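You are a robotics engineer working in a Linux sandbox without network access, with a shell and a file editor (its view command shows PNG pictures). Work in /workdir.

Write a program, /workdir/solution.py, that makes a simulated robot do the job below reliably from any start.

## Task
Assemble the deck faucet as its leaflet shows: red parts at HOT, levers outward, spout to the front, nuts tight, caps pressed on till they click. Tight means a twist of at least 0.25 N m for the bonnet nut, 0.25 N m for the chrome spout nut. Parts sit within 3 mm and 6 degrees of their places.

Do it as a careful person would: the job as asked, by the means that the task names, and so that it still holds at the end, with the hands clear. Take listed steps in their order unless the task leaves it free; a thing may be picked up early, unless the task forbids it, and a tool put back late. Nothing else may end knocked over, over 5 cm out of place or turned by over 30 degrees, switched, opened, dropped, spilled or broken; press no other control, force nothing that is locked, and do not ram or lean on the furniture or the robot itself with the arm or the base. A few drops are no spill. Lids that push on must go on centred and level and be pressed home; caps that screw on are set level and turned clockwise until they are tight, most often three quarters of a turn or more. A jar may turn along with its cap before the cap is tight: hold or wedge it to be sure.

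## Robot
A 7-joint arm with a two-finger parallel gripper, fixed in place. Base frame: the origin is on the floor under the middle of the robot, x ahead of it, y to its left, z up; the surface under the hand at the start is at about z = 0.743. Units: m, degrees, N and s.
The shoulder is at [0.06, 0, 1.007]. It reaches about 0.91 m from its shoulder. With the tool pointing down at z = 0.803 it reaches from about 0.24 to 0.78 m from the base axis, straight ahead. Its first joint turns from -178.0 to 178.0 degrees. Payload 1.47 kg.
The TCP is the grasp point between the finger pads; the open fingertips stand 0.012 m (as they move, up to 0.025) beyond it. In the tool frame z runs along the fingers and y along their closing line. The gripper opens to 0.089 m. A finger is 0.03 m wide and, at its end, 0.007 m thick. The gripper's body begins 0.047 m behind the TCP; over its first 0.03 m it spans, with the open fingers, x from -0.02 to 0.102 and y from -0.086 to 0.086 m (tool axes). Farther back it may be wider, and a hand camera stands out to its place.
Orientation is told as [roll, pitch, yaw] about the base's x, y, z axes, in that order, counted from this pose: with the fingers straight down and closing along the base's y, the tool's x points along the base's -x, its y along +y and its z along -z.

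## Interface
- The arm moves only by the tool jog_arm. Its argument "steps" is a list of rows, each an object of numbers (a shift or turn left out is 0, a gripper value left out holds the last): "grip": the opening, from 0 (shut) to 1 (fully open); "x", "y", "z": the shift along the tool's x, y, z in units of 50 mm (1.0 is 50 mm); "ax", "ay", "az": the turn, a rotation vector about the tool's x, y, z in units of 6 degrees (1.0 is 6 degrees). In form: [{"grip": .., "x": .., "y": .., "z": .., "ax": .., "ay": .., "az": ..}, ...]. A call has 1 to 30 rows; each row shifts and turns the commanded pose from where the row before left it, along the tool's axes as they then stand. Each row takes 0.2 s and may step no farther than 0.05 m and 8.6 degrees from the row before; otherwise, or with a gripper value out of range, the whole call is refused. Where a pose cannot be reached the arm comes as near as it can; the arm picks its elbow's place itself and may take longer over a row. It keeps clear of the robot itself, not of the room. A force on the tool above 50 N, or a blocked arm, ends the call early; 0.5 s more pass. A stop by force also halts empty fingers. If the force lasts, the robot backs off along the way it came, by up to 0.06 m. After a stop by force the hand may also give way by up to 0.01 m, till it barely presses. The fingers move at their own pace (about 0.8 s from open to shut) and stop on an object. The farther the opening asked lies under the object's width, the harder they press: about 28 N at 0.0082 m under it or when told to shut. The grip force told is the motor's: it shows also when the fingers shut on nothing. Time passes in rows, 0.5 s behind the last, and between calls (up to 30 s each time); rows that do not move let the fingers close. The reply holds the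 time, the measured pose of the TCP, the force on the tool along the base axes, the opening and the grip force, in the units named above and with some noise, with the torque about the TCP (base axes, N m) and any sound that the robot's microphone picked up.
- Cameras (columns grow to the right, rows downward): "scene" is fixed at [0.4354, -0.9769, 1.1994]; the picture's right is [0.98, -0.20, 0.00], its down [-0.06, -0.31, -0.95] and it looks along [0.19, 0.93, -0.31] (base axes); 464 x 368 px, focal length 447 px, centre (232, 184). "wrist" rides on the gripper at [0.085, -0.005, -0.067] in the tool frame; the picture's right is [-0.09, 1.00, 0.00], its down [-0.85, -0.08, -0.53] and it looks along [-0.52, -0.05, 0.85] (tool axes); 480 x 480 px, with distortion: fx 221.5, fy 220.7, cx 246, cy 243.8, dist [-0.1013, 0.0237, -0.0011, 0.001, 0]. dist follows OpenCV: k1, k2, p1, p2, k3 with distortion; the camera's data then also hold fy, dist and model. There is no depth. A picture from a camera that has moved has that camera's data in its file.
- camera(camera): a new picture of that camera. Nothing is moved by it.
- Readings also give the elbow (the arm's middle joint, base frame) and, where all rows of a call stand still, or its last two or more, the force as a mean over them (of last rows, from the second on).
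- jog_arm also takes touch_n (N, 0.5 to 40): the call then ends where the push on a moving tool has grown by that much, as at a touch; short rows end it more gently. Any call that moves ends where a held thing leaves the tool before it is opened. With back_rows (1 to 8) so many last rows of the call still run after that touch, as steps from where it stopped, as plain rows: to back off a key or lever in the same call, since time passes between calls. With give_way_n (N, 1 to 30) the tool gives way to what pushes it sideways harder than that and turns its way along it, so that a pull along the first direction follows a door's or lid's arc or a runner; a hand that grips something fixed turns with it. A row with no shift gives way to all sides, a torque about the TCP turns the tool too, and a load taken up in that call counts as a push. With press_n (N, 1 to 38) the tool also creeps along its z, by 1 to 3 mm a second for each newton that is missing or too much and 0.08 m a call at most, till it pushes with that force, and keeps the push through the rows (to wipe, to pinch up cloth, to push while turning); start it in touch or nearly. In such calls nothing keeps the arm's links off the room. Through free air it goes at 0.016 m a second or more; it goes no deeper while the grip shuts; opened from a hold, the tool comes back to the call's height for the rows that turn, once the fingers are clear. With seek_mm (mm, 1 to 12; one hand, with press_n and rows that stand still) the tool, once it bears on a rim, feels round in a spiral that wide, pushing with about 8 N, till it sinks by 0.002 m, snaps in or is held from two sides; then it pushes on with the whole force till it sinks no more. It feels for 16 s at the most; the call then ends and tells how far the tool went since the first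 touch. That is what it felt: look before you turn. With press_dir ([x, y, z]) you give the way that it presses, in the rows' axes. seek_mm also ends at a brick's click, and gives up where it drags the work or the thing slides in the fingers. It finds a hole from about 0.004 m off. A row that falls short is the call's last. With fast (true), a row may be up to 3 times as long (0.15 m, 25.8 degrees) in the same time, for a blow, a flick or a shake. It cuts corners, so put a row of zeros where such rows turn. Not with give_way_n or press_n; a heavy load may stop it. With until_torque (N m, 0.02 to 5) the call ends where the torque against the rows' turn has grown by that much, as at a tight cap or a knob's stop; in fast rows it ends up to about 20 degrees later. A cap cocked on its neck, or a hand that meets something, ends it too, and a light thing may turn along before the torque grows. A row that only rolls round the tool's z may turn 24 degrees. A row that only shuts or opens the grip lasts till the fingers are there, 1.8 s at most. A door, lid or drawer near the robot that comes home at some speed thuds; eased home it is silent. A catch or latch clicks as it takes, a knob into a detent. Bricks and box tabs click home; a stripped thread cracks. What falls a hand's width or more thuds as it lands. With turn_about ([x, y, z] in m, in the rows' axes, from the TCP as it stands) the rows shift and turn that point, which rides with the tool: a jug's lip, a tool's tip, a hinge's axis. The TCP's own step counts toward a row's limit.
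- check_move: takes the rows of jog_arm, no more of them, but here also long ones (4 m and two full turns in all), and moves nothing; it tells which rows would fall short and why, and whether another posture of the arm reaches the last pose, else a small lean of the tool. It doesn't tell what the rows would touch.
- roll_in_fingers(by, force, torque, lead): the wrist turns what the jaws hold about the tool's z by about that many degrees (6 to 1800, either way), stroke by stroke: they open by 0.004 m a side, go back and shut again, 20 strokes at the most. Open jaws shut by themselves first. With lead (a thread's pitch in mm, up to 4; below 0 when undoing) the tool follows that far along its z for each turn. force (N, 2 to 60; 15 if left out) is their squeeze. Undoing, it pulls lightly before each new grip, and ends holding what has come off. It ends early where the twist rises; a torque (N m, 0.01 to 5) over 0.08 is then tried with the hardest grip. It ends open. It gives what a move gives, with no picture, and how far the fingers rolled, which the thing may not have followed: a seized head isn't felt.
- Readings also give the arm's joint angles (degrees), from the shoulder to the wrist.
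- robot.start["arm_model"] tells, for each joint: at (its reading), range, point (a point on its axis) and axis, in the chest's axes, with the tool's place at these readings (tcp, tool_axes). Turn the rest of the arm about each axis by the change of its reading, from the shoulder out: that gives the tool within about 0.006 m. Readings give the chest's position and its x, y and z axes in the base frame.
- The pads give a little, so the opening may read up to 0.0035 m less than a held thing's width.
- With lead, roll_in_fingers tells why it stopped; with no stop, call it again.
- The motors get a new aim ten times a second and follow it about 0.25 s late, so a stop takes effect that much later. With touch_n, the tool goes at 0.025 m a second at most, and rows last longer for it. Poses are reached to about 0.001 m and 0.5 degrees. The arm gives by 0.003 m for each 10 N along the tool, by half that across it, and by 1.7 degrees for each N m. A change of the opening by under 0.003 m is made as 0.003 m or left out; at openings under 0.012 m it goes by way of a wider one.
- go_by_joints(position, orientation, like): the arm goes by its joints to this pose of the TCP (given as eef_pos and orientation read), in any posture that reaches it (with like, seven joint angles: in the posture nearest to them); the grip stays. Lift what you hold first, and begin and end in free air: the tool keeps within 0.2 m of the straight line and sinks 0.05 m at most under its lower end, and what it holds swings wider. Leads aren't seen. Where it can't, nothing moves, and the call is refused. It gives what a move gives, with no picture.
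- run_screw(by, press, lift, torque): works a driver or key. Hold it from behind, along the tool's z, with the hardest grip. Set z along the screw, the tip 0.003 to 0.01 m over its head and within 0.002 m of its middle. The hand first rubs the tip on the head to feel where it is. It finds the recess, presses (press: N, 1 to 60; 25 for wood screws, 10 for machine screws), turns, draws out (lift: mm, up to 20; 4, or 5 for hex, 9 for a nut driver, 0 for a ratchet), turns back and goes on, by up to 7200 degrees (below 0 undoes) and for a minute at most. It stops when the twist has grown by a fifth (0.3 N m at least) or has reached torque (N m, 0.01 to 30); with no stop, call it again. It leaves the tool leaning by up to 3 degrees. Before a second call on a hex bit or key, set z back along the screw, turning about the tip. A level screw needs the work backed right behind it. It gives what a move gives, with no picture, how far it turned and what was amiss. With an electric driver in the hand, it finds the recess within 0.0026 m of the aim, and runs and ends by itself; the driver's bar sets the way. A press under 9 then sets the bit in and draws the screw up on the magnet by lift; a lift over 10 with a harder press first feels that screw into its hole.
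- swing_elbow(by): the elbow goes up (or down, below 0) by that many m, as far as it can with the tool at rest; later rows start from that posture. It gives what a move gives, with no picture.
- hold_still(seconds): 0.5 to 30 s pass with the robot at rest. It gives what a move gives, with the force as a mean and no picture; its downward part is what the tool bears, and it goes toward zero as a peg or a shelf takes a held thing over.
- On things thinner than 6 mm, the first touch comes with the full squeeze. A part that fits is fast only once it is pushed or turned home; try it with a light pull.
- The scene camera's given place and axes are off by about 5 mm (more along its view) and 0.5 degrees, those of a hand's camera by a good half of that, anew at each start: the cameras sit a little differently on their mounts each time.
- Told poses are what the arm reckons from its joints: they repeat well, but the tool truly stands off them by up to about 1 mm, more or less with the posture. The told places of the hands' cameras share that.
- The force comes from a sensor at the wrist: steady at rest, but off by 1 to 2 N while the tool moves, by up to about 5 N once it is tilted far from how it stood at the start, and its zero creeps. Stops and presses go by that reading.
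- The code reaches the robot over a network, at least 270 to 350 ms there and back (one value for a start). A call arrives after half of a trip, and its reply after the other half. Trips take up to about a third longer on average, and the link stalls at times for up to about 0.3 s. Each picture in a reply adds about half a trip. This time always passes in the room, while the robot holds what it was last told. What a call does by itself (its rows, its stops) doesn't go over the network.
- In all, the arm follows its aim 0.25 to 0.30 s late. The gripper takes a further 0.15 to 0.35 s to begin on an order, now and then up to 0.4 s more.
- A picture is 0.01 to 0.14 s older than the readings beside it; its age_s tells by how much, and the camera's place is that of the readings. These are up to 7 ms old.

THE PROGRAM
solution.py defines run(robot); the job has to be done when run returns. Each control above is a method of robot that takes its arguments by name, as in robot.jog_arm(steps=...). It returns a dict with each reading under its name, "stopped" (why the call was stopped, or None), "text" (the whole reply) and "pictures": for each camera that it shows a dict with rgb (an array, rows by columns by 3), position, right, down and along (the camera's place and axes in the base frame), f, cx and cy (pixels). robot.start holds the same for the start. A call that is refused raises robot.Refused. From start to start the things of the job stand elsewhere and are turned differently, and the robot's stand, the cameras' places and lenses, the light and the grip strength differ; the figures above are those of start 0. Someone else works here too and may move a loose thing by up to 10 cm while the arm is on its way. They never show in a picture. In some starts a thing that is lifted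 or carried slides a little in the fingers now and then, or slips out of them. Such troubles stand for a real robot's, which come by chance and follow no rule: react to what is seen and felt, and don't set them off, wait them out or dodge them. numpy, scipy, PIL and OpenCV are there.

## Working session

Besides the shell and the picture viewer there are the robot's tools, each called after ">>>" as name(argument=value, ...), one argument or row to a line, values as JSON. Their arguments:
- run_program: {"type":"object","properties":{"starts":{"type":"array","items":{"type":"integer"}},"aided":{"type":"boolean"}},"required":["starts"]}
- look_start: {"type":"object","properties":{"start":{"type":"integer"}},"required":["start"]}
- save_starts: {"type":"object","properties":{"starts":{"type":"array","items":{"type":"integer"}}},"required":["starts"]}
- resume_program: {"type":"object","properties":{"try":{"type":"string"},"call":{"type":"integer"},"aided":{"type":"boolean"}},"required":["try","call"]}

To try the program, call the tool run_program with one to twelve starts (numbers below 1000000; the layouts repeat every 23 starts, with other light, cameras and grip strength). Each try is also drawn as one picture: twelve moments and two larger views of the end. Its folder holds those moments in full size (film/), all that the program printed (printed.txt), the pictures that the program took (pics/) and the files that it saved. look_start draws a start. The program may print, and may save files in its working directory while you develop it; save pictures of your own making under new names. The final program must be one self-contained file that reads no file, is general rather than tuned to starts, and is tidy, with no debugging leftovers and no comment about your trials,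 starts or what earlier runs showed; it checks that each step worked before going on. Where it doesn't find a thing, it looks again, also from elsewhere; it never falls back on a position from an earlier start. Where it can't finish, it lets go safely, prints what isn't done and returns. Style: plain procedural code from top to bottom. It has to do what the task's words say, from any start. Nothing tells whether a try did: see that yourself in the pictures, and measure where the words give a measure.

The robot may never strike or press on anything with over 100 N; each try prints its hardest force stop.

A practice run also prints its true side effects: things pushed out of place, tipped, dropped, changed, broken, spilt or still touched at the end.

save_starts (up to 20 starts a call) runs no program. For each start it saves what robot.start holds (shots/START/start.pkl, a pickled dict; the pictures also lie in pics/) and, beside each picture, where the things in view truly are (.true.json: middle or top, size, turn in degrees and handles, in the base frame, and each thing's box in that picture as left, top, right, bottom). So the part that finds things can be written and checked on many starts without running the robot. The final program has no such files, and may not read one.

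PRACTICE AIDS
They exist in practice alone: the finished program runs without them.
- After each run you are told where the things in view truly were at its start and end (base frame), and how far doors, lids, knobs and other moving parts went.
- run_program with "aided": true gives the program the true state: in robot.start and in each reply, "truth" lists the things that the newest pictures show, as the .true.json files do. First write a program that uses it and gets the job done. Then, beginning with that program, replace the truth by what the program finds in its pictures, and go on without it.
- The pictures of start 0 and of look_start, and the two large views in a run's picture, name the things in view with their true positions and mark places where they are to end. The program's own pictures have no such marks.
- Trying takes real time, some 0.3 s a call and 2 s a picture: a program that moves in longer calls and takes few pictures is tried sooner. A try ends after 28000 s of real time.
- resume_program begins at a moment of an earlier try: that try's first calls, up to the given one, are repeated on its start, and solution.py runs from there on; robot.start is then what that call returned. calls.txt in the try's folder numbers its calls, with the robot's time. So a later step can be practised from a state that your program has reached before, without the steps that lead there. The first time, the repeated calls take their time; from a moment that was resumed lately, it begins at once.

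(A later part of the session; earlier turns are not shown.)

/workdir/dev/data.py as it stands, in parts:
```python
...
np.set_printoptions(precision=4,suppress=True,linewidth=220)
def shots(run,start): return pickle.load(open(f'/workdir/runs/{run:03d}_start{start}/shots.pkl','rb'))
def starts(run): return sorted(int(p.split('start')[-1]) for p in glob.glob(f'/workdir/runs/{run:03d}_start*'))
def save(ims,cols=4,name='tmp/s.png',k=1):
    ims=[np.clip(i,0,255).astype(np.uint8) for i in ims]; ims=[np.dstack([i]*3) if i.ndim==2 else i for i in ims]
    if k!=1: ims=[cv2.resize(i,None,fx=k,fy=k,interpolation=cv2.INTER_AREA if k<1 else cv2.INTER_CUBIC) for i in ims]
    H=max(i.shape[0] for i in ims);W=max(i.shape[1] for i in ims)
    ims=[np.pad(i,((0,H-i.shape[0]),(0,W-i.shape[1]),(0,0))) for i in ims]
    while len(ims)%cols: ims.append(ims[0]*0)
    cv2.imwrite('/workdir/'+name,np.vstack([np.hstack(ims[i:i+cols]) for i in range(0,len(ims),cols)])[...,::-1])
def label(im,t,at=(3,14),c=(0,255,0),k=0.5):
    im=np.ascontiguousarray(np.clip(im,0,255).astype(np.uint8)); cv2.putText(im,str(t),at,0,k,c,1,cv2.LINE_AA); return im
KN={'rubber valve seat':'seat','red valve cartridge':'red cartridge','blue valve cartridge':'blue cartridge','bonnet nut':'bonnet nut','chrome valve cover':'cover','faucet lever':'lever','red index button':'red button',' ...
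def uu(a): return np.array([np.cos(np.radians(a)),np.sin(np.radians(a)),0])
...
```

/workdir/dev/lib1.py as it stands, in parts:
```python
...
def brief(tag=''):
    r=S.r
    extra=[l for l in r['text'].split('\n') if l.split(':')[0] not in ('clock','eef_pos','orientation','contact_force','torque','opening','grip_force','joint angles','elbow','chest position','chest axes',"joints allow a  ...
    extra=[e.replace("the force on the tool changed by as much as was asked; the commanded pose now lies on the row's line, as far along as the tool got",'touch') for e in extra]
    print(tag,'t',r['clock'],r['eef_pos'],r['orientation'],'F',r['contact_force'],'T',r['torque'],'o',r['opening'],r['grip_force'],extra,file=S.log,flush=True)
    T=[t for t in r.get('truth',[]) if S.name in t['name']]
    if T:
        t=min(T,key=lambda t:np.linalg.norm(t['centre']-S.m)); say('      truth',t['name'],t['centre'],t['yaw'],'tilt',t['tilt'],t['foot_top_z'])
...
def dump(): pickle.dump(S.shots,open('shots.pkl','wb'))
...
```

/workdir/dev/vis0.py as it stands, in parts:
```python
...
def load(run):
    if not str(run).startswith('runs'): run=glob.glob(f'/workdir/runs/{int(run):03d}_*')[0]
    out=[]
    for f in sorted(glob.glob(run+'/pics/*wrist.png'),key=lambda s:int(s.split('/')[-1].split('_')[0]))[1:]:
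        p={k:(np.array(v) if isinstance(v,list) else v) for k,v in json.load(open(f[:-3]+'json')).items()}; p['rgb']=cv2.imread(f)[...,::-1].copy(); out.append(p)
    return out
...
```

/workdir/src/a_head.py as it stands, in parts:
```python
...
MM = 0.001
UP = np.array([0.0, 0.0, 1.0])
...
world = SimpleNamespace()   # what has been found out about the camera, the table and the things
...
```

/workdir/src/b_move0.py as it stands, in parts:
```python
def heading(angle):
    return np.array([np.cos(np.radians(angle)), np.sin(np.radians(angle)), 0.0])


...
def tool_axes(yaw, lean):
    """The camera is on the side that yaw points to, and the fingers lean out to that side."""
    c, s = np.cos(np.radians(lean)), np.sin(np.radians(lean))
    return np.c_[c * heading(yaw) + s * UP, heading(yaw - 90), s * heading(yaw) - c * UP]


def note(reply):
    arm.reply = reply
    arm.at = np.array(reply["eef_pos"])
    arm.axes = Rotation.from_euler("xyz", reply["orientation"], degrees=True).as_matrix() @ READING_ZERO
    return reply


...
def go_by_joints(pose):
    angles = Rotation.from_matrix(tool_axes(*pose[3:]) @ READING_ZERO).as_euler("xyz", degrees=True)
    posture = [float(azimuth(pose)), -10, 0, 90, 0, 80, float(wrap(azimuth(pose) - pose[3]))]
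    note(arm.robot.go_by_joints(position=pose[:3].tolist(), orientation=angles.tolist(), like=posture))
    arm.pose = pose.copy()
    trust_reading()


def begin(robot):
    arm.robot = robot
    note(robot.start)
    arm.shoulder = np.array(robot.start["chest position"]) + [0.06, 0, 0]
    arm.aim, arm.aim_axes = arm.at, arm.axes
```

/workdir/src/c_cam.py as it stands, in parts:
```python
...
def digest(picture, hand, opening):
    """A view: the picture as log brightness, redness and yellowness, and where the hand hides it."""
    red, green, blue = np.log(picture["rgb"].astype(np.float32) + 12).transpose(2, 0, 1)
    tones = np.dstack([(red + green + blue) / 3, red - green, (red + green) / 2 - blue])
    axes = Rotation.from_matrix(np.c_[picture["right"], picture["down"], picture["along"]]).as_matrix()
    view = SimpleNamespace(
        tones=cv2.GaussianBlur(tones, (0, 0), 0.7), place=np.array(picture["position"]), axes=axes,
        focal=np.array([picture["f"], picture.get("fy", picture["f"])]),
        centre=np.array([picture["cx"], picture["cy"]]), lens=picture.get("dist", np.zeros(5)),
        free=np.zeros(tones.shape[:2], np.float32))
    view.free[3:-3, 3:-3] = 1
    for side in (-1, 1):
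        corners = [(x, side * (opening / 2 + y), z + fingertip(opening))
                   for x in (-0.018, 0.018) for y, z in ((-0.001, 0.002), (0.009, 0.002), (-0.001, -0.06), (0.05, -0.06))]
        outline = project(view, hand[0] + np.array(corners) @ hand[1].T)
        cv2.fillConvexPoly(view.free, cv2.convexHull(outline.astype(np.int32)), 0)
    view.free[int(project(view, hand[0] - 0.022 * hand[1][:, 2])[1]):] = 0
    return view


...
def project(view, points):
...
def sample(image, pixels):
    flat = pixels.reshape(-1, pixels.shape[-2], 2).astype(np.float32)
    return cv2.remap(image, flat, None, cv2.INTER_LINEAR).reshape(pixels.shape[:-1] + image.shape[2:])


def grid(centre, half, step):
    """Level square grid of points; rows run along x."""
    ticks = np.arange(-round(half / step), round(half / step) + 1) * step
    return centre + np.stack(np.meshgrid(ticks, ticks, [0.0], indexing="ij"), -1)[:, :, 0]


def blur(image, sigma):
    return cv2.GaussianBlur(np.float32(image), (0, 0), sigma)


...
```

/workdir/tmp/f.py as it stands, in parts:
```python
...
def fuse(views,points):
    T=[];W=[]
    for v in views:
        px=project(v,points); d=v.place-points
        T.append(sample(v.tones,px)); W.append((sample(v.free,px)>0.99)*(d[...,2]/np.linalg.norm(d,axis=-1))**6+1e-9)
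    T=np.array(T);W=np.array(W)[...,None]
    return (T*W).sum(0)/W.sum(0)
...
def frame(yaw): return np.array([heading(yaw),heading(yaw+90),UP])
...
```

View /workdir/tmp/s.png

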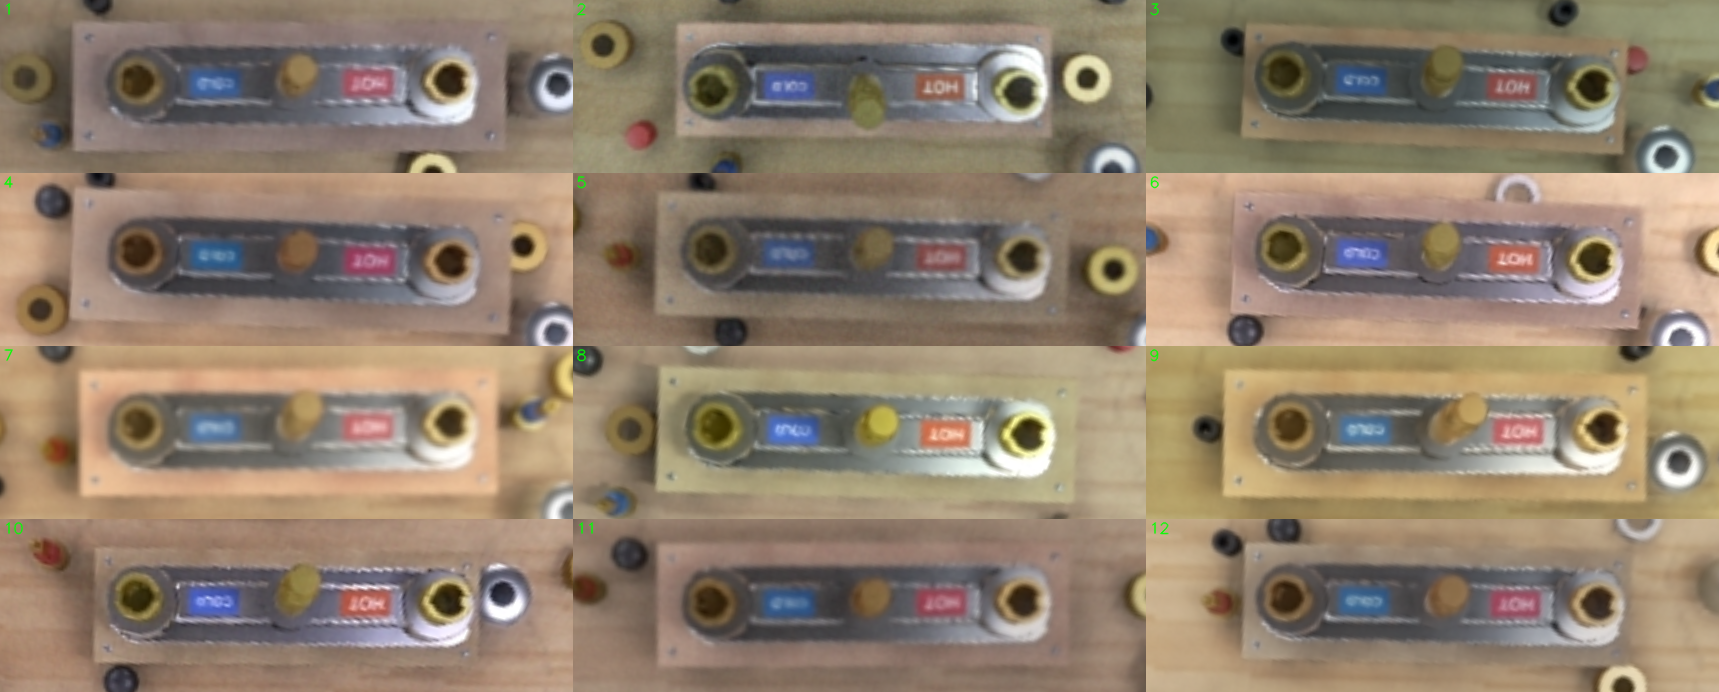

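```bash
cd /workdir; rm -f tmp/s.png; cat > tmp/a.py <<'EOF'
exec(open('tmp/f.py').read().split("if __name__")[0])
for k in shots(15,0):
    for t in k['truth']:
        if 'leaf' in t['name']: L=t
print(L)
C=pickle.load(open('tmp/cal16.pkl','rb')); F=pickle.load(open('tmp/f16.pkl','rb')); ims=[]
for s in (2,3,4,5,7,10):
    S=shots(16,s); world.mount,world.table,world.wood=C[s]
    V=[digest(k['pic'],(k['p'],k['R']),k['r']['opening']) for k in S[:-1]]
    G=F[s][0]*[1,1,0]+world.table*UP+grid(np.array([0.1,0.1,0]),0.7,0.003)[80:-80]@frame(F[s][1])
    hs=np.arange(0,0.34,0.004); cost=[]
    for h in hs:
        T=[];W=[]
        for v in V:
            px=project(v,G+h*UP); T.append(sample(v.tones,px)); W.append(sample(v.free,px)>0.99)
        T=np.array(T);W=np.array(W)[...,None]; n=W.sum(0)
        m=(T*W).sum(0)/(n+1e-9); c=(np.minimum(abs(T-m)*[1,2,2],0.15)*W).sum((0,3))
        cost.append(blur((c+0.2)/(np.maximum(n[...,0]-1,0)+0.5),2))
    H=hs[np.argmin(cost,0)]
    for v,k in zip(V,S): v.tones=np.float32(k['pic']['rgb'])
    ims+=[label(fuse(V,G),s),cv2.applyColorMap(np.uint8(H/0.34*255),cv2.COLORMAP_TURBO)[...,::-1]]
    q=(G-F[s][0])@frame(F[s][1]).T
    print(s,F[s][2],'board',np.median(H[(abs(abs(q[...,1])-0.135)<0.006)&(abs(q[...,0])<0.036)]),'label',np.mean(H[(abs(abs(q[...,1])-0.052)<0.01)&(abs(q[...,0])<0.006)]))
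save(ims,4)
EOF
python3 tmp/a.py
```

```text
{'name': 'faucet leaflet', 'centre': [0.889, 0.054, 0.88], 'size': [0.434, 0.199, 0.274], 'yaw': -82.0, 'tilt': 0, 'foot_top_z': [0.743, 1.017]}
2 1.089820359281437 board 0.186 label 0.1472307692307692
3 1.0718562874251496 board 0.138 label 0.04901818181818182
4 0.9520958083832335 board 0.06 label 0.08814814814814816
5 1.0059880239520957 board 0.056 label 0.04356363636363637
7 0.9940119760479041 board 0.086 label 0.04940740740740742
10 1.0658682634730539 board 0.132 label 0.14385454545454543
```

View /workdir/tmp/s.png

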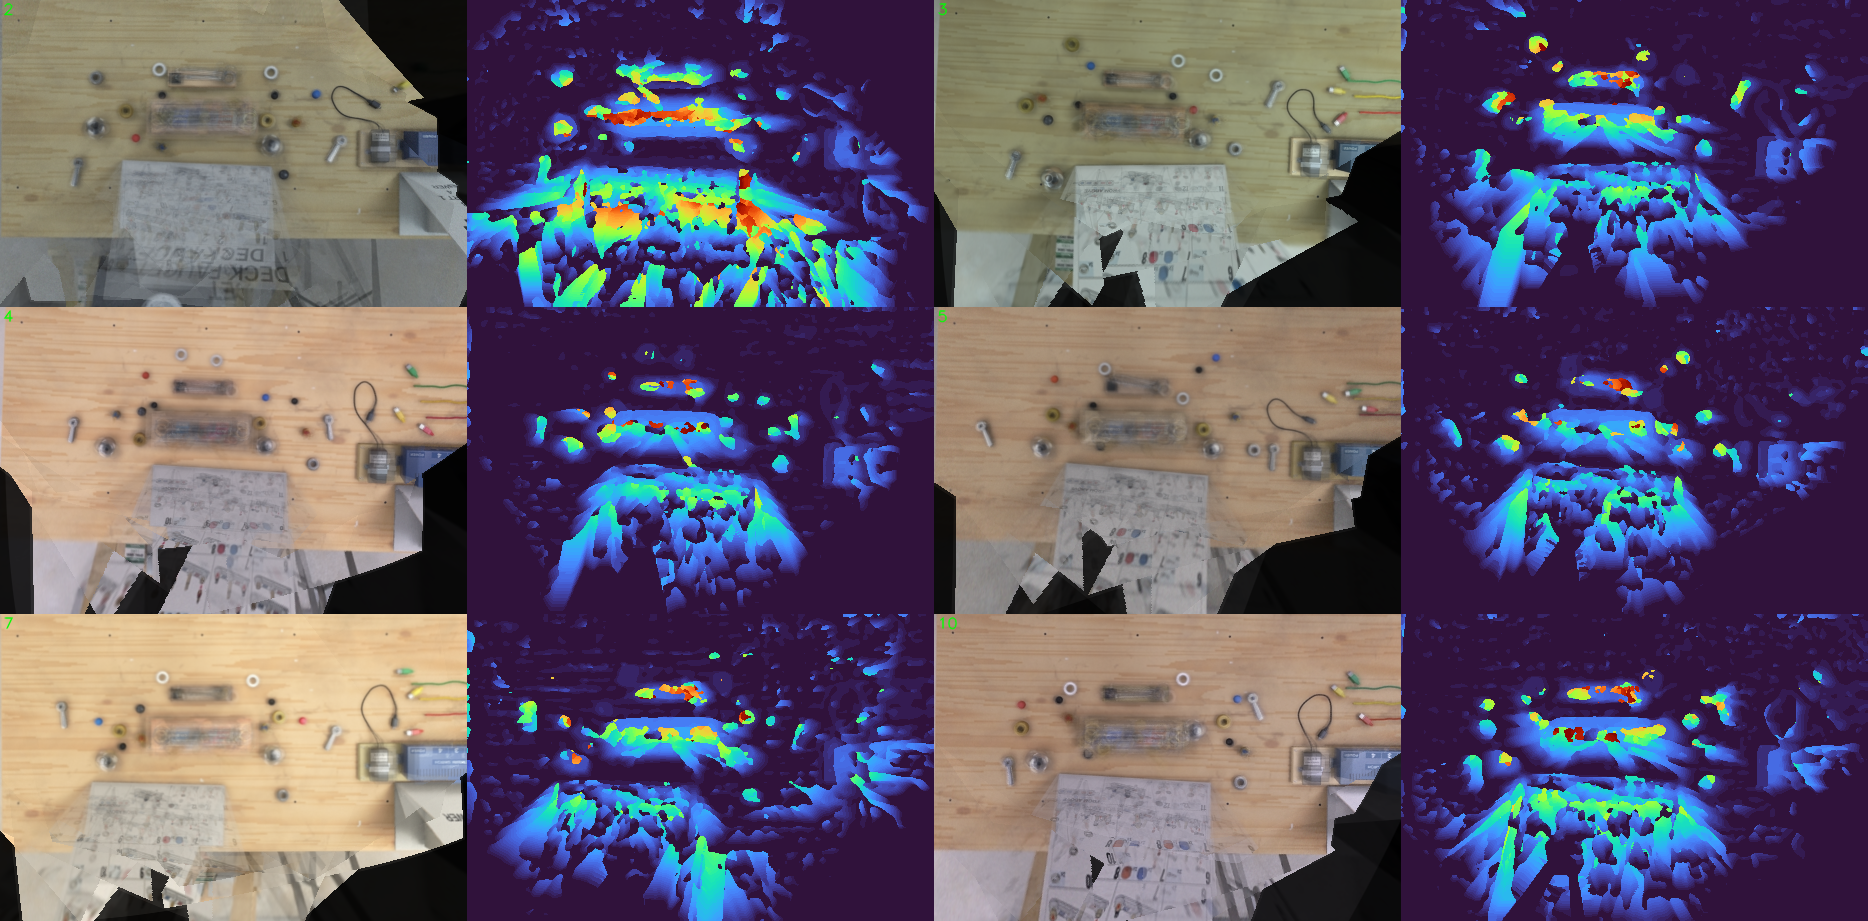

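```bash
cd /workdir; rm -f tmp/s.png; cat > src/d_edge.py <<'EOF'


# ---------------------------------------------------------------- fitting outlines to pictures
# An outline is an array of edge points, each with its place and its direction, in mm.
# A placing is x, y, z, yaw, size and tilt (about the thing's y).

def frame(yaw, tilt=0.0):
    """Rows: a thing's x, y and z axes."""
    return tool_axes(yaw, tilt).T * [[1], [-1], [-1]]


def placed(points, placing):
    return placing[:3] + points @ frame(placing[3], placing[5]) * placing[4] * MM


def circle(r, z, y=0.0):
    angles = np.arange(0, 360, 5 if r > 9 else 10)
    return np.array([[r * heading(a) + [0, y, z], heading(a + 90)] for a in angles])


def line(start, end):
    span = np.subtract(end, start)
    length = np.linalg.norm(span)
    return np.array([[start + span * t, span / length] for t in np.linspace(0.15, 0.85, 6 + int(length / 4))])


def rectangle(half_x, half_y, z, y=0.0):
    corners = [(half_x * i, y + half_y * j, z) for i, j in ((1, 1), (-1, 1), (-1, -1), (1, -1))]
    return np.concatenate([line(corners[k - 1], corners[k]) for k in range(4)])


def nearest_edges(view, outline, placing, window):
    """For each point: its pixel, its normal, the way to the best edge near by and that edge's weight."""
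    pixels = project(view, placed(outline[:, 0], placing))
    along = project(view, placed(outline[:, 0] + 0.1 * outline[:, 1], placing)) - pixels
    normals = along[:, ::-1] * [1, -1] / (np.linalg.norm(along, axis=1, keepdims=True) + 1e-12)
    ways = np.arange(-12, 12.1, 0.5)
    profile = sample(view.colours, pixels[:, None] + ways[:, None] * normals[:, None])
    slope = np.linalg.norm(profile[:, 4:] - profile[:, :-4], axis=-1)
    left, mid, right, ways = slope[:, :-2], slope[:, 1:-1], slope[:, 2:], ways[3:-3]
    merit = np.sqrt(mid) * (mid >= left) * (mid > right) * np.exp(-0.5 * (ways / window) ** 2)
    best = np.arange(len(pixels)), merit.argmax(1)
    bend = np.maximum(2 * mid - left - right, 1e-6)
    way = ways[best[1]] + np.clip(0.25 * (right - left) / bend, -0.25, 0.25)[best]
    return pixels, normals, way, np.tanh(mid[best] / 0.1) ** 2


def fit_outline(views, outlines, placing, spread, windows=(3, 2, 1.5, 1, 1)):
    """Move the placing, each number by about its spread at most, till the outlines lie on edges.

    There is one outline for each view. Gives the placing and the share of the points that lie on an edge.
    """
    first, spread = np.array(placing, float), np.array(spread, float)
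    change = np.zeros(6)
    for window in windows:
        placing = first + change * spread
        slopes, ways, weights = [], [], []
        for view, outline in zip(views, outlines):
            pixels, normals, way, weight = nearest_edges(view, outline, placing, window)
            free = sample(view.free, pixels) > 0.99
            moved = [project(view, placed(outline[:, 0], placing + nudge)) for nudge in np.diag(0.01 * spread)]
            slopes.append(100 * ((moved - pixels) * normals).sum(-1).T[free])
            ways.append(way[free])
            weights.append(weight[free])
        slopes, ways, weights = map(np.concatenate, (slopes, ways, weights))
        step = np.zeros(6)
        for _ in range(6):
            heft = weights / (1 + ((ways - slopes @ step) / (0.6 * window)) ** 2)
            step = np.linalg.solve(slopes.T * heft @ slopes + np.eye(6), slopes.T * heft @ ways - change)
        change += step
    on_edge = weights * np.exp(-0.5 * ((ways - slopes @ step) / 0.8) ** 2)
    return first + change * spread, on_edge.sum() / (len(on_edge) + 10)
EOF
python3 - <<'EOF'
s=open('/workdir/src/c_cam.py').read()
s=s.replace("""    red, green, blue = np.log(picture["rgb"].astype(np.float32) + 12).transpose(2, 0, 1)
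    tones = np.dstack([(red + green + blue) / 3, red - green, (red + green) / 2 - blue])
""","""    rgb = blur(picture["rgb"], 0.7)
    mix = np.float32([[1 / 3, 1 / 3, 1 / 3], [1, -1, 0], [0.5, 0.5, -1]]).T
""").replace("tones=cv2.GaussianBlur(tones, (0, 0), 0.7), place","tones=np.log(rgb + 12) @ mix, colours=rgb @ mix / np.median(rgb[:240]),\n        place").replace("np.zeros(tones.shape[:2]","np.zeros(rgb.shape[:2]")
open('/workdir/src/c_cam.py','w').write(s)
EOF
cat > tmp/a.py <<'EOF'
exec(open('tmp/f.py').read().split("if __name__")[0]); exec(open('src/d_edge.py').read())
C=pickle.load(open('tmp/cal16.pkl','rb')); F=pickle.load(open('tmp/f16.pkl','rb')); ims=[]
def leafscore(V,x,lean,s):
    pts=[((0.004,y,0.005),(-0.012,y,0)) for y in np.linspace(-0.19,0.19,9)]+[((h*lean,k*0.207,h),(h*lean,k*0.227,h)) for k in(-1,1) for h in np.linspace(0.01,0.15,8)]
    P=np.r_[x[:2],world.table]+np.array(pts)@frame(x[2])*s; tot=0
    for v in V:
        px=project(v,P); y=np.clip(sample(v.tones,px)[...,2]/world.wood[2],0.2,0.8); ok=sample(v.free,px).min(1)>0.99
        tot+=((y[:,1]-y[:,0])*ok).sum()
    return tot/len(V)/len(pts)
for s in starts(16):
    S=shots(16,s); world.mount,world.table,world.wood=C[s]; sc=F[s][2]
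    V=[digest(k['pic'],(k['p'],k['R']),k['r']['opening']) for k in S[:-1]]
    U=[V[i] for i in (4,5,6,8,9,10,11,12)]
    p=np.r_[F[s][0][:2],world.table+0.075,F[s][1],sc,0]
    O=np.concatenate([rectangle(10,17,0,y) for y in (-51.7,51.7)])
    p1,q1=fit_outline(U,[O]*9,p,[0.005,0.005,0.005,3,0.05,0])
    O=np.concatenate([circle(r,0,y) for y in (-100.8,100.8) for r in (10.65,15)]); p=p1.copy(); p[2]+=0.0177*sc
    p2,q2=fit_outline(U,[O]*9,p,[0.005,0.005,0.005,3,0.05,0])
    p=p1.copy(); p[2]+=0.0803*sc
    p3,q3=fit_outline(U,[circle(7.6,0)]*9,p,[0.005,0.005,0.005,0,0.0,0])
    p=p1.copy(); p[2]=world.table+0.056; p[4]=1
    p4,q4=fit_outline(U,[rectangle(43,147,0)]*9,p,[0.005,0.005,0.005,1,0.02,0])
    f=lambda p,q:'%s %.1f %.3f q%.2f |'%(np.round((p[:3]-np.r_[p1[:2],world.table])*1000,1),p[3],p[4],q)
    print(s,'%.3f'%sc,f(p1,q1),f(p2,q2),f(p3,q3),f(p4,q4))
    best=max(([*(p1[:3]+np.array([a,b,0])@frame(p1[3]))[:2],p1[3]] for a in (0.11,0.125,0.14) for b in np.arange(-0.2,0.2,0.015)),key=lambda x:leafscore(V,x,0.6,sc))
    x0=np.r_[best,0.6,sc]
    o=minimize(lambda x:-leafscore(V,x,x[3],x[4]),x0,method='Nelder-Mead',options=dict(initial_simplex=np.vstack([x0,x0+np.diag([0.01,0.01,3,0.1,0.03])]),maxfev=250))
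    print('      leaf',((np.r_[o.x[:2],0]-p1[:3])@frame(p1[3]).T)[:2],o.x[2:]-[p1[3],0,0],round(o.fun,2))
EOF
python3 tmp/a.py
```

```text
1 0.964 [ 0.   0.  73.7] -14.7 0.964 q0.78 | [-0.3  0.5 91.1] -15.0 0.967 q0.65 | [ -0.4   0.1 152.4] -14.7 0.964 q0.73 | [-1.   0.3 48.7] -15.0 1.025 q0.57 |
      leaf [0.1267 0.0313] [-1.3329  0.53    0.9833] -0.37
2 1.090 [ 0.   0.  75.6] -170.8 1.087 q0.75 | [ 0.3 -0.1 95.7] -171.3 1.090 q0.63 | [  0.4   0.  165. ] -170.8 1.087 q0.67 | [-0.4  4.4 48.1] -171.3 1.050 q0.61 |
      leaf [ 0.1278 -0.0204] [-2.277   0.5665  1.044 ] -0.39
3 1.072 [ 0.   0.  75.6] -7.8 1.069 q0.75 | [ 0.2  0.5 95.1] -8.5 1.072 q0.68 | [  0.3  -0.1 163. ] -7.8 1.069 q0.61 | [-0.1  1.3 45.1] -8.6 1.043 q0.50 |
      leaf [0.1323 0.0489] [3.1348 0.5405 1.0639] -0.29
4 0.952 [ 0.   0.  73.8] 0.9 0.953 q0.77 | [ 0.1 -0.  90.3] 1.0 0.955 q0.63 | [  0.2   0.  151.7] 0.9 0.953 q0.58 | [-0.7 -0.1 49.1] 0.8 1.025 q0.48 |
      leaf [0.1237 0.0585] [-1.7418  0.5154  0.9456] -0.33
5 1.006 [ 0.   0.  74.3] -7.0 1.007 q0.74 | [ 0.3  0.2 92.4] -7.5 1.010 q0.57 | [  0.6  -0.2 156.5] -7.0 1.007 q0.60 | [ 0.1  0.8 43.6] -7.5 1.040 q0.45 |
      leaf [0.1251 0.0096] [-3.8607  0.5714  1.0061] -0.29
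6 1.012 [ 0.   0.  74.3] 13.4 1.012 q0.75 | [-0.1  0.5 92.7] 12.7 1.014 q0.67 | [  0.3  -0.  156.9] 13.4 1.012 q0.64 | [-0.4  2.1 48.1] 12.8 1.046 q0.50 |
      leaf [0.1269 0.0047] [3.1059 0.5167 0.9859] -0.35
7 0.994 [ 0.   0.  74.2] 6.2 0.992 q0.71 | [ 0.1  0.3 91.6] 6.2 0.998 q0.54 | [  0.1  -0.1 155.7] 6.2 0.992 q0.59 | [-0.3  2.  46.7] 6.3 1.041 q0.55 |
      leaf [ 0.1568 -0.1277] [-2.0469  0.5365  0.9415] -0.29
8 0.994 [ 0.   0.  74.1] -10.2 0.991 q0.78 | [-0.   0.5 92.2] -10.6 0.998 q0.66 | [ -0.3   0.4 154.8] -10.2 0.991 q0.77 | [ 0.2  2.9 48.1] -10.7 1.043 q0.52 |
      leaf [ 0.1276 -0.0947] [-2.0439  0.5729  1.0243] -0.26
9 0.982 [ 0.   0.  73.7] -12.5 0.980 q0.79 | [-0.2  0.2 91.3] -12.7 0.987 q0.66 | [ -0.3  -0.2 153.9] -12.5 0.980 q0.70 | [-0.5 -0.6 46.4] -12.6 1.038 q0.55 |
      leaf [ 0.1531 -0.0082] [-1.6617  0.4919  1.0354] -0.28
10 1.066 [ 0.   0.  75.9] 2.4 1.067 q0.81 | [-0.1  0.4 94.9] 2.2 1.070 q0.69 | [  0.1  -0.1 162.9] 2.4 1.067 q0.71 | [-0.3  2.2 45.9] 2.4 1.043 q0.47 |
      leaf [0.13  0.003] [-3.389   0.5792  1.089 ] -0.34
11 1.006 [ 0.   0.  74.6] -3.0 1.004 q0.78 | [ 0.2  0.1 92.2] -2.8 1.008 q0.58 | [  0.2  -0.1 156.5] -3.0 1.004 q0.62 | [-1.1 -0.2 46.7] -2.7 1.025 q0.45 |
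      leaf [0.1396 0.0088] [-0.2379  0.5324  0.9997] -0.35
12 1.060 [ 0.   0.  75.5] -31.5 1.059 q0.78 | [ 0.1  0.3 94.9] -31.3 1.063 q0.62 | [  0.1   0.1 161.9] -31.5 1.059 q0.65 | [ 1.6  2.4 45.6] -31.4 1.048 q0.43 |
      leaf [ 0.1346 -0.0628] [0.6505 0.5895 1.0195] -0.3
```

```bash
cd /workdir; rm -f tmp/s.png; python3 - <<'EOF'
s=open('tmp/a.py').read()
a=s.index("    O=np.concatenate([circle(r,0,y)"); b=s.index("    best=max(")
s=s[:a]+s[b:s.index("    x0=np.r_")]+'''    O=np.concatenate([line((0,-217,0),(0,217,0))]+[line((0,y,0),(150,y,274)) for y in (-217,217)]+[line((150,-217,274),(150,217,274))])
    p,q=fit_outline(V,[O]*13,[*best[:2],world.table,best[2],sc,0],[0.02,0.02,0,5,0.05,3],(6,6,4,4,3,2,1))
    print(s,'%.3f'%sc,((p[:3]-p1[:3])@frame(p1[3]).T)[:2],p[3]-p1[3],p[4:],round(q,2))
    for j in ((2,0) if s in (2,7,12) else ()):
        im=S[j]['pic']['rgb'].copy()
        for u in project(V[j],placed(O[:,0],p)): cv2.circle(im,tuple(int(round(c)) for c in u),1,(0,255,0),-1)
        ims.append(im)
save(ims,6,k=0.66)
'''
open('tmp/b.py','w').write(s)
EOF
python3 tmp/b.py
```

```text
1 0.964 [0.1286 0.03  ] -1.11630880575275 [0.9524 1.3733] 0.78
2 1.090 [ 0.1298 -0.0212] -2.1649656425587978 [ 1.0603 -1.2307] 0.57
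3 1.072 [0.1348 0.0505] 2.2226452638899765 [1.0311 1.6863] 0.74
4 0.952 [0.123 0.059] -1.3664894706329977 [0.9244 0.9837] 0.69
5 1.006 [0.1287 0.0083] -4.05741873401805 [0.9828 1.4868] 0.74
6 1.012 [0.1273 0.0069] 2.8902632926903813 [0.9629 0.8994] 0.61
7 0.994 [ 0.1506 -0.1182] -1.7754333003802802 [0.9636 1.434 ] 0.5
8 0.994 [ 0.1224 -0.0954] -1.1946755445327675 [0.9934 0.7243] 0.66
9 0.982 [ 0.1489 -0.012 ] -0.10725217112934082 [1.0251 1.7279] 0.73
10 1.066 [0.1337 0.0017] -2.8832627811069447 [1.0493 1.6206] 0.77
11 1.006 [0.1377 0.0088] -0.4782138418522748 [0.9694 1.2559] 0.78
12 1.060 [ 0.1373 -0.0649] 0.8350866228432281 [1.0051 0.8734] 0.73
```

View /workdir/tmp/s.png

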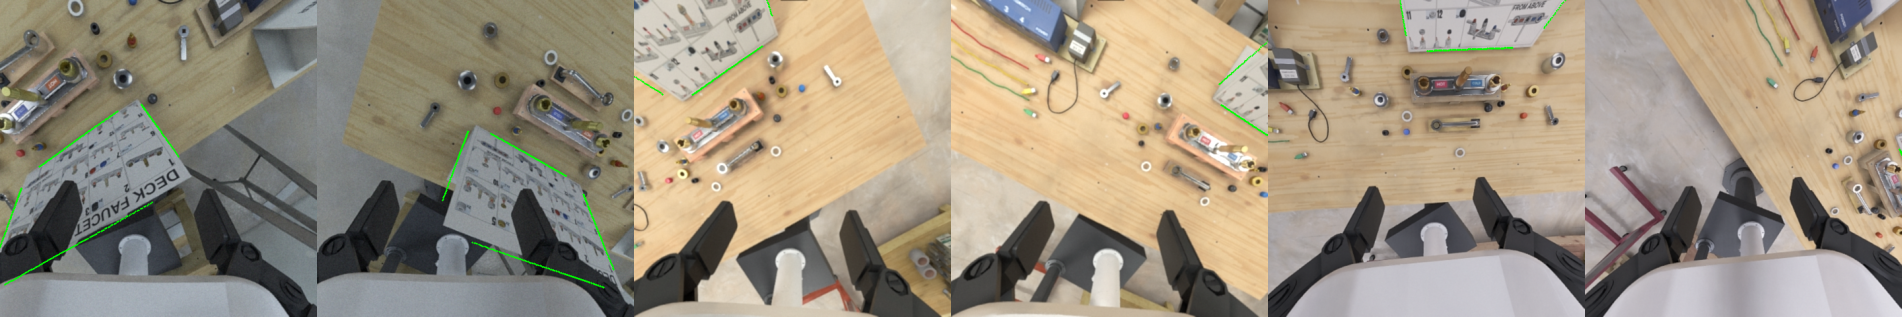

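```bash
cd /workdir; cat > src/a_head.py <<'EOF'
"""Assemble the deck faucet with the hand camera and the sense of touch.

Places are in m and angles in degrees. The shapes of things are in mm at size 1;
the size of the set is measured on the faucet.
"""
from types import SimpleNamespace

import cv2
import numpy as np
from scipy.spatial.transform import Rotation

MM = 0.001
UP = np.array([0.0, 0.0, 1.0])
FULL_OPENING = 0.0887
STILL = {"x": 0.0}
READING_ZERO = np.diag([-1.0, 1.0, -1.0])

# The faucet's frame: x to its back, y to HOT, z up from the deck that it is mounted on.
DECK_HEIGHT = 0.06
SITES = {"HOT": 101.0, "COLD": -101.0, "the post": 0.0}
LABEL_TOP, SOCKET_TOP, POST_TOP = 14.3, 32.4, 96.0

# Radius, height, the width that is gripped, and the fingertips' height over the part's foot.
SHAPES = {
    "seat": (10.0, 16.0, 20.0, 8.5),
    "cartridge": (13.0, 53.4, 9.0, 34.0),
    "bonnet nut": (19.9, 14.9, 39.7, 3.0),
    "cover": (24.3, 31.9, 48.6, 10.0),
    "lever": (13.3, 16.0, 26.6, 3.0),
    "button": (11.0, 12.6, 21.9, 2.5),
    "ring": (17.9, 7.9, 35.8, 1.8),
    "spout": (17.9, 33.0, 16.0, 10.0),
    "spout nut": (17.9, 12.0, 35.8, 2.5),
    "cap": (13.4, 15.9, 26.7, 2.0),
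}
SPOUT_GRIP = 40.0   # from the hub along the tube, near the centre of mass

# The leaflet's steps: part, site, and the height of the part's foot when it has been set on.
STEPS = [
    ("seat", "HOT", 4.0), ("seat", "COLD", 4.0),
    ("red cartridge", "HOT", 20.0), ("blue cartridge", "COLD", 20.0),
    ("bonnet nut", "HOT", 32.7), ("bonnet nut", "COLD", 32.7),
    ("cover", "HOT", 16.0), ("cover", "COLD", 16.0),
    ("lever", "HOT", 49.3), ("lever", "COLD", 49.3),
    ("red button", "HOT", 66.8), ("blue button", "COLD", 66.8),
    ("ring", "the post", 24.0), ("spout", "the post", 32.0), ("ring", "the post", 65.3),
    ("spout nut", "the post", 84.0), ("cap", "the post", 87.0),
]
THREADS = {"bonnet nut": (1.4, 5.0), "spout nut": (1.55, 11.0)}   # pitch and travel
TIGHT = 0.38   # N m

arm = SimpleNamespace()     # the robot, its last reply, its poses and what it holds
world = SimpleNamespace()   # what has been found out about the camera, the table and the things


class Failed(Exception):
    """A step did not work."""


# ---------------------------------------------------------------- geometry
# A pose of the tool is x, y, z, yaw and lean. A placing of a thing is x, y, z, yaw, tilt and size.

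def heading(angle):
    angle = np.radians(angle)
    return np.stack([np.cos(angle), np.sin(angle), 0 * angle], -1)


def bearing(vector):
    return np.degrees(np.arctan2(vector[1], vector[0]))


def wrap(angle, period=360):
    return (angle + period / 2) % period - period / 2


def apart(one, other):
    return np.linalg.norm(one[..., :2] - other[..., :2], axis=-1)


def azimuth(point):
    return bearing(point[:2] - arm.shoulder[:2])


def polar(angle, distance, z):
    return np.r_[(arm.shoulder + distance * heading(angle))[:2], z]


def frame(yaw, tilt=0.0):
    """Rows: the x, y and z axes of a thing whose x points to yaw and rises by tilt."""
    c, s, _ = heading(tilt)
    return np.array([c * heading(yaw) + s * UP, heading(yaw + 90), c * UP - s * heading(yaw)])


def tool_axes(pose):
    """Columns: the tool's axes. The camera is on the side of yaw, and the fingers lean out to that side."""
    return frame(pose[3], pose[4]).T * [1, -1, -1]


def make_pose(place, yaw, lean=0.0):
    """Yaw is counted from straight outward, the middle of the last joint's range."""
    return np.r_[place[:3], azimuth(place) + wrap(yaw - azimuth(place)), lean]


def raised(pose, height):
    return np.r_[pose[:2], pose[2] + height, pose[3:]]


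def placed(points, placing):
    return placing[:3] + np.asarray(points) @ frame(placing[3], placing[4]) * placing[5] * MM


def sized(millimetres):
    return millimetres * MM * world.faucet[5]


def fingertip(opening):
    """How far the fingertips stand beyond the TCP."""
    return np.sqrt(0.055 ** 2 - (opening / 2 - 0.009) ** 2) - 0.0299


def grid(centre, half, step):
    """A level square of points; its rows run along x."""
    ticks = np.arange(-round(half / step), round(half / step) + 1) * step
    return centre[:3] + np.stack(np.meshgrid(ticks, ticks, [0.0], indexing="ij"), -1)[:, :, 0]
EOF
cat > src/b_move.py <<'EOF'


# ---------------------------------------------------------------- reach and clearance
# A solid is a placing and a block: x from, x to, y from, y to, rounding around that, z from, z to.

def new_part(name, placing):
    kind = name.removeprefix("red ").removeprefix("blue ")
    radius, height, width, grip_height = SHAPES[kind]
    return SimpleNamespace(name=name, kind=kind, placing=np.array(placing, float), radius=radius, height=height,
                           width=width, grip_height=grip_height, fitted=False)


def blocks_of(part):
    if part.kind == "cartridge":
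        return [(0, 0, 0, 0, 13, 0, 16), (0, 0, 0, 0, 9, 0, 30), (0, 0, 0, 0, 6, 0, part.height)]
    arms = {"lever": [(0, 60, 0, 0, 6.5, 4, 16)], "spout": [(0, 141, 0, 0, 9, 8, 47)]}
    return [(0, 0, 0, 0, part.radius, 0, part.height)] + arms.get(part.kind, [])


def solids_but(part=None):
    return world.fixed + [(other.placing, block) for other in world.parts if other is not part
                          for block in blocks_of(other)]


def distances(points, solids):
    """From each point to the nearest of the solids."""
    least = np.full(points.shape[:-1], np.inf)
    for placing, block in solids:
        x0, x1, y0, y1, rounding, z0, z1 = np.array(block) * placing[5] * MM
        x, y, z = np.moveaxis((points - placing[:3]) @ frame(placing[3], placing[4]).T, -1, 0)
        beside = np.hypot(x - x.clip(x0, x1), y - y.clip(y0, y1)) - rounding
        least = np.minimum(least, np.hypot(beside.clip(0), z - z.clip(z0, z1)))
    return least


def wrist_of(pose):
    along = tool_axes(pose)[:, 2]
    behind = pose[:3] - 0.247 * along
    across = behind - arm.shoulder - (behind - arm.shoulder) @ along * along
    return behind - 0.076 * across / np.linalg.norm(across)


def spare_reach(pose):
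    return 0.6488 - np.linalg.norm(wrist_of(pose) - arm.shoulder)


def hand_balls(opening):
    """Balls that fill the hand: x, y, z in the tool's axes, and radius."""
    finger = [(x, 3.5, z, 4) for x in (-11.5, -4, 4, 11.5) for z in (-3.5, -12)]
    finger += [(x, 5, z, 7) for x in (-9, 0, 9) for z in (-22, -33)] + [(0, 11, -50, 16), (0, 22, -70, 21)]
    body = [(0, 0, -68, 22), (45, 0, -85, 22), (96, 0, -80, 32), (70, 0, -125, 26)]
    body += [(0, y, -108, 39) for y in (-22, 22)] + [(0, 0, z, 46) for z in (-145, -185, -225, -265)]
    finger = np.array(finger) * MM + [0, opening / 2, fingertip(opening), 0]
    return np.concatenate([finger, finger * [1, -1, 1, 1], np.array(body) * MM])


def link_balls(pose):
    """Balls that fill the arm, with the elbow up."""
    wrist = wrist_of(pose)
    length = np.linalg.norm(wrist - arm.shoulder)
    ahead = (wrist - arm.shoulder) / length
    side = heading(azimuth(wrist) + 90)
    along = min((length ** 2 + 0.2977 ** 2 - 0.3512 ** 2) / (2 * length), 0.2977)
    elbow = arm.shoulder + along * ahead + np.sqrt(0.2977 ** 2 - along ** 2) * np.cross(ahead, side)
    centres = np.vstack([np.linspace(elbow, wrist, 8), wrist + 0.045 * side, wrist - 0.045 * side])
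    return np.c_[centres, np.full(len(centres), 0.052)]


def load_balls(pose):
    points = [(x, 0, z0 + rounding / 2, sized(rounding)) for x0, x1, _, _, rounding, z0, _ in blocks_of(arm.held)
              for x in range(x0, x1 + 1, 20)]
    return np.c_[placed(np.array(points)[:, :3], held_placing(pose)), np.array(points)[:, 3]]


def clearances(poses, opening, solids, loaded=False):
    hand, balls = hand_balls(opening), []
    for pose in poses:
        groups = [np.c_[pose[:3] + hand[:, :3] @ tool_axes(pose).T, hand[:, 3]], link_balls(pose)]
        balls.append(np.vstack(groups + ([load_balls(pose)] if loaded else [])))
    balls = np.array(balls)
    return (distances(balls[..., :3], solids) - balls[..., 3]).min(1)


def held_placing(pose):
    return np.r_[pose[:3] + arm.hold[:3] @ frame(pose[3]), pose[3] + arm.hold[3], arm.hold[4:]]


def holding_pose(foot, yaw, lean=0.0):
    """The pose with this yaw that brings the held part's foot to a place."""
    return make_pose(foot[:3] - arm.hold[:3] @ frame(yaw), yaw, lean)


def within_reach(pose, spare=0.012):
    while spare_reach(pose) < spare and apart(pose, arm.shoulder) > 0.3:
        pose = np.r_[pose[:3] - 0.003 * heading(azimuth(pose)), pose[3:]]
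    return pose


def leg(start, end):
    """Poses one row apart on a way that swings round the robot."""
    first, last = (np.r_[azimuth(pose), apart(pose, arm.shoulder), pose[2:]] for pose in (start, end))
    count = int(max(np.linalg.norm(end[:3] - start[:3]) / 0.042, np.linalg.norm(end[3:] - start[3:]) / 8)) + 1
    return [within_reach(np.r_[polar(*row[:3]), row[3:]], 0.004) for row in np.linspace(first, last, count + 1)[1:]]


# ---------------------------------------------------------------- moving

def note(reply):
    arm.reply = reply
    arm.at = np.array(reply["eef_pos"])
    arm.axes = Rotation.from_euler("xyz", reply["orientation"], degrees=True).as_matrix() @ READING_ZERO
    arm.opening = reply["opening"]
    return reply


def trust_reading(share=1.0):
    """Rows count from the commanded pose, which is not told: draw its estimate to the measured one."""
    arm.aim = arm.aim + share * (arm.at - arm.aim)
    turn = Rotation.from_matrix(arm.aim_axes.T @ arm.axes).as_rotvec()
    arm.aim_axes = arm.aim_axes @ Rotation.from_rotvec(share * turn).as_matrix()


def rows_to(pose, step=0.048, turn_step=8.4):
    shift = pose[:3] - arm.aim
    turn = Rotation.from_matrix(arm.aim_axes.T @ tool_axes(pose)).as_rotvec()
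    count = int(max(np.linalg.norm(shift) / step, np.degrees(np.linalg.norm(turn)) / turn_step)) + 1
    rows = []
    for _ in range(count):
        values = np.r_[shift @ arm.aim_axes / 0.05, np.degrees(turn) / 6] / count
        rows.append(dict(zip(("x", "y", "z", "ax", "ay", "az"), values.tolist())))
        arm.aim_axes = arm.aim_axes @ Rotation.from_rotvec(turn / count).as_matrix()
    arm.aim, arm.pose = pose[:3].copy(), pose.copy()
    return rows


def grip_row(opening):
    return {"grip": float(np.clip(opening / FULL_OPENING, 0, 1))}


def jog(rows, **options):
    """Run the rows and tell why they were stopped, if they were."""
    for first in range(0, len(rows), 30):
        stopped = note(arm.robot.jog_arm(steps=rows[first:first + 30], **options))["stopped"]
        if stopped:
            break
    if stopped or np.linalg.norm(arm.at - arm.aim) > 1.5 * MM:
        trust_reading()
        yaw = bearing(arm.axes[:, 1]) + 90
        arm.pose = make_pose(arm.at, yaw, np.degrees(np.arctan2(arm.axes[2, 0], -arm.axes[2, 2])))
    else:
        trust_reading(0.25)
    return stopped


def move(pose):
    """A short straight move through free air."""
    if jog(rows_to(pose) + [STILL]):
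        raise Failed(f"a move was stopped: {arm.reply['stopped']}")


def settle(pose):
    move(pose)
    for _ in range(4):
        if apart(arm.at, pose) < 0.3 * MM and np.abs(arm.axes - tool_axes(pose)).max() < 0.008:
            break
        trust_reading(0.5)
        move(pose)


def feel_towards(pose, step=2 * MM):
    return jog(rows_to(pose, step) + [STILL], touch_n=3.5)


def set_grip(opening):
    jog([grip_row(opening), STILL])


def travel(goal, opening=None):
    """Up, across at the lowest height that is clear, and down."""
    solids, ways = solids_but(arm.held), []
    widest = max(arm.opening, opening or 0)
    lowest = max(arm.pose[2], goal[2], world.table + 0.07)
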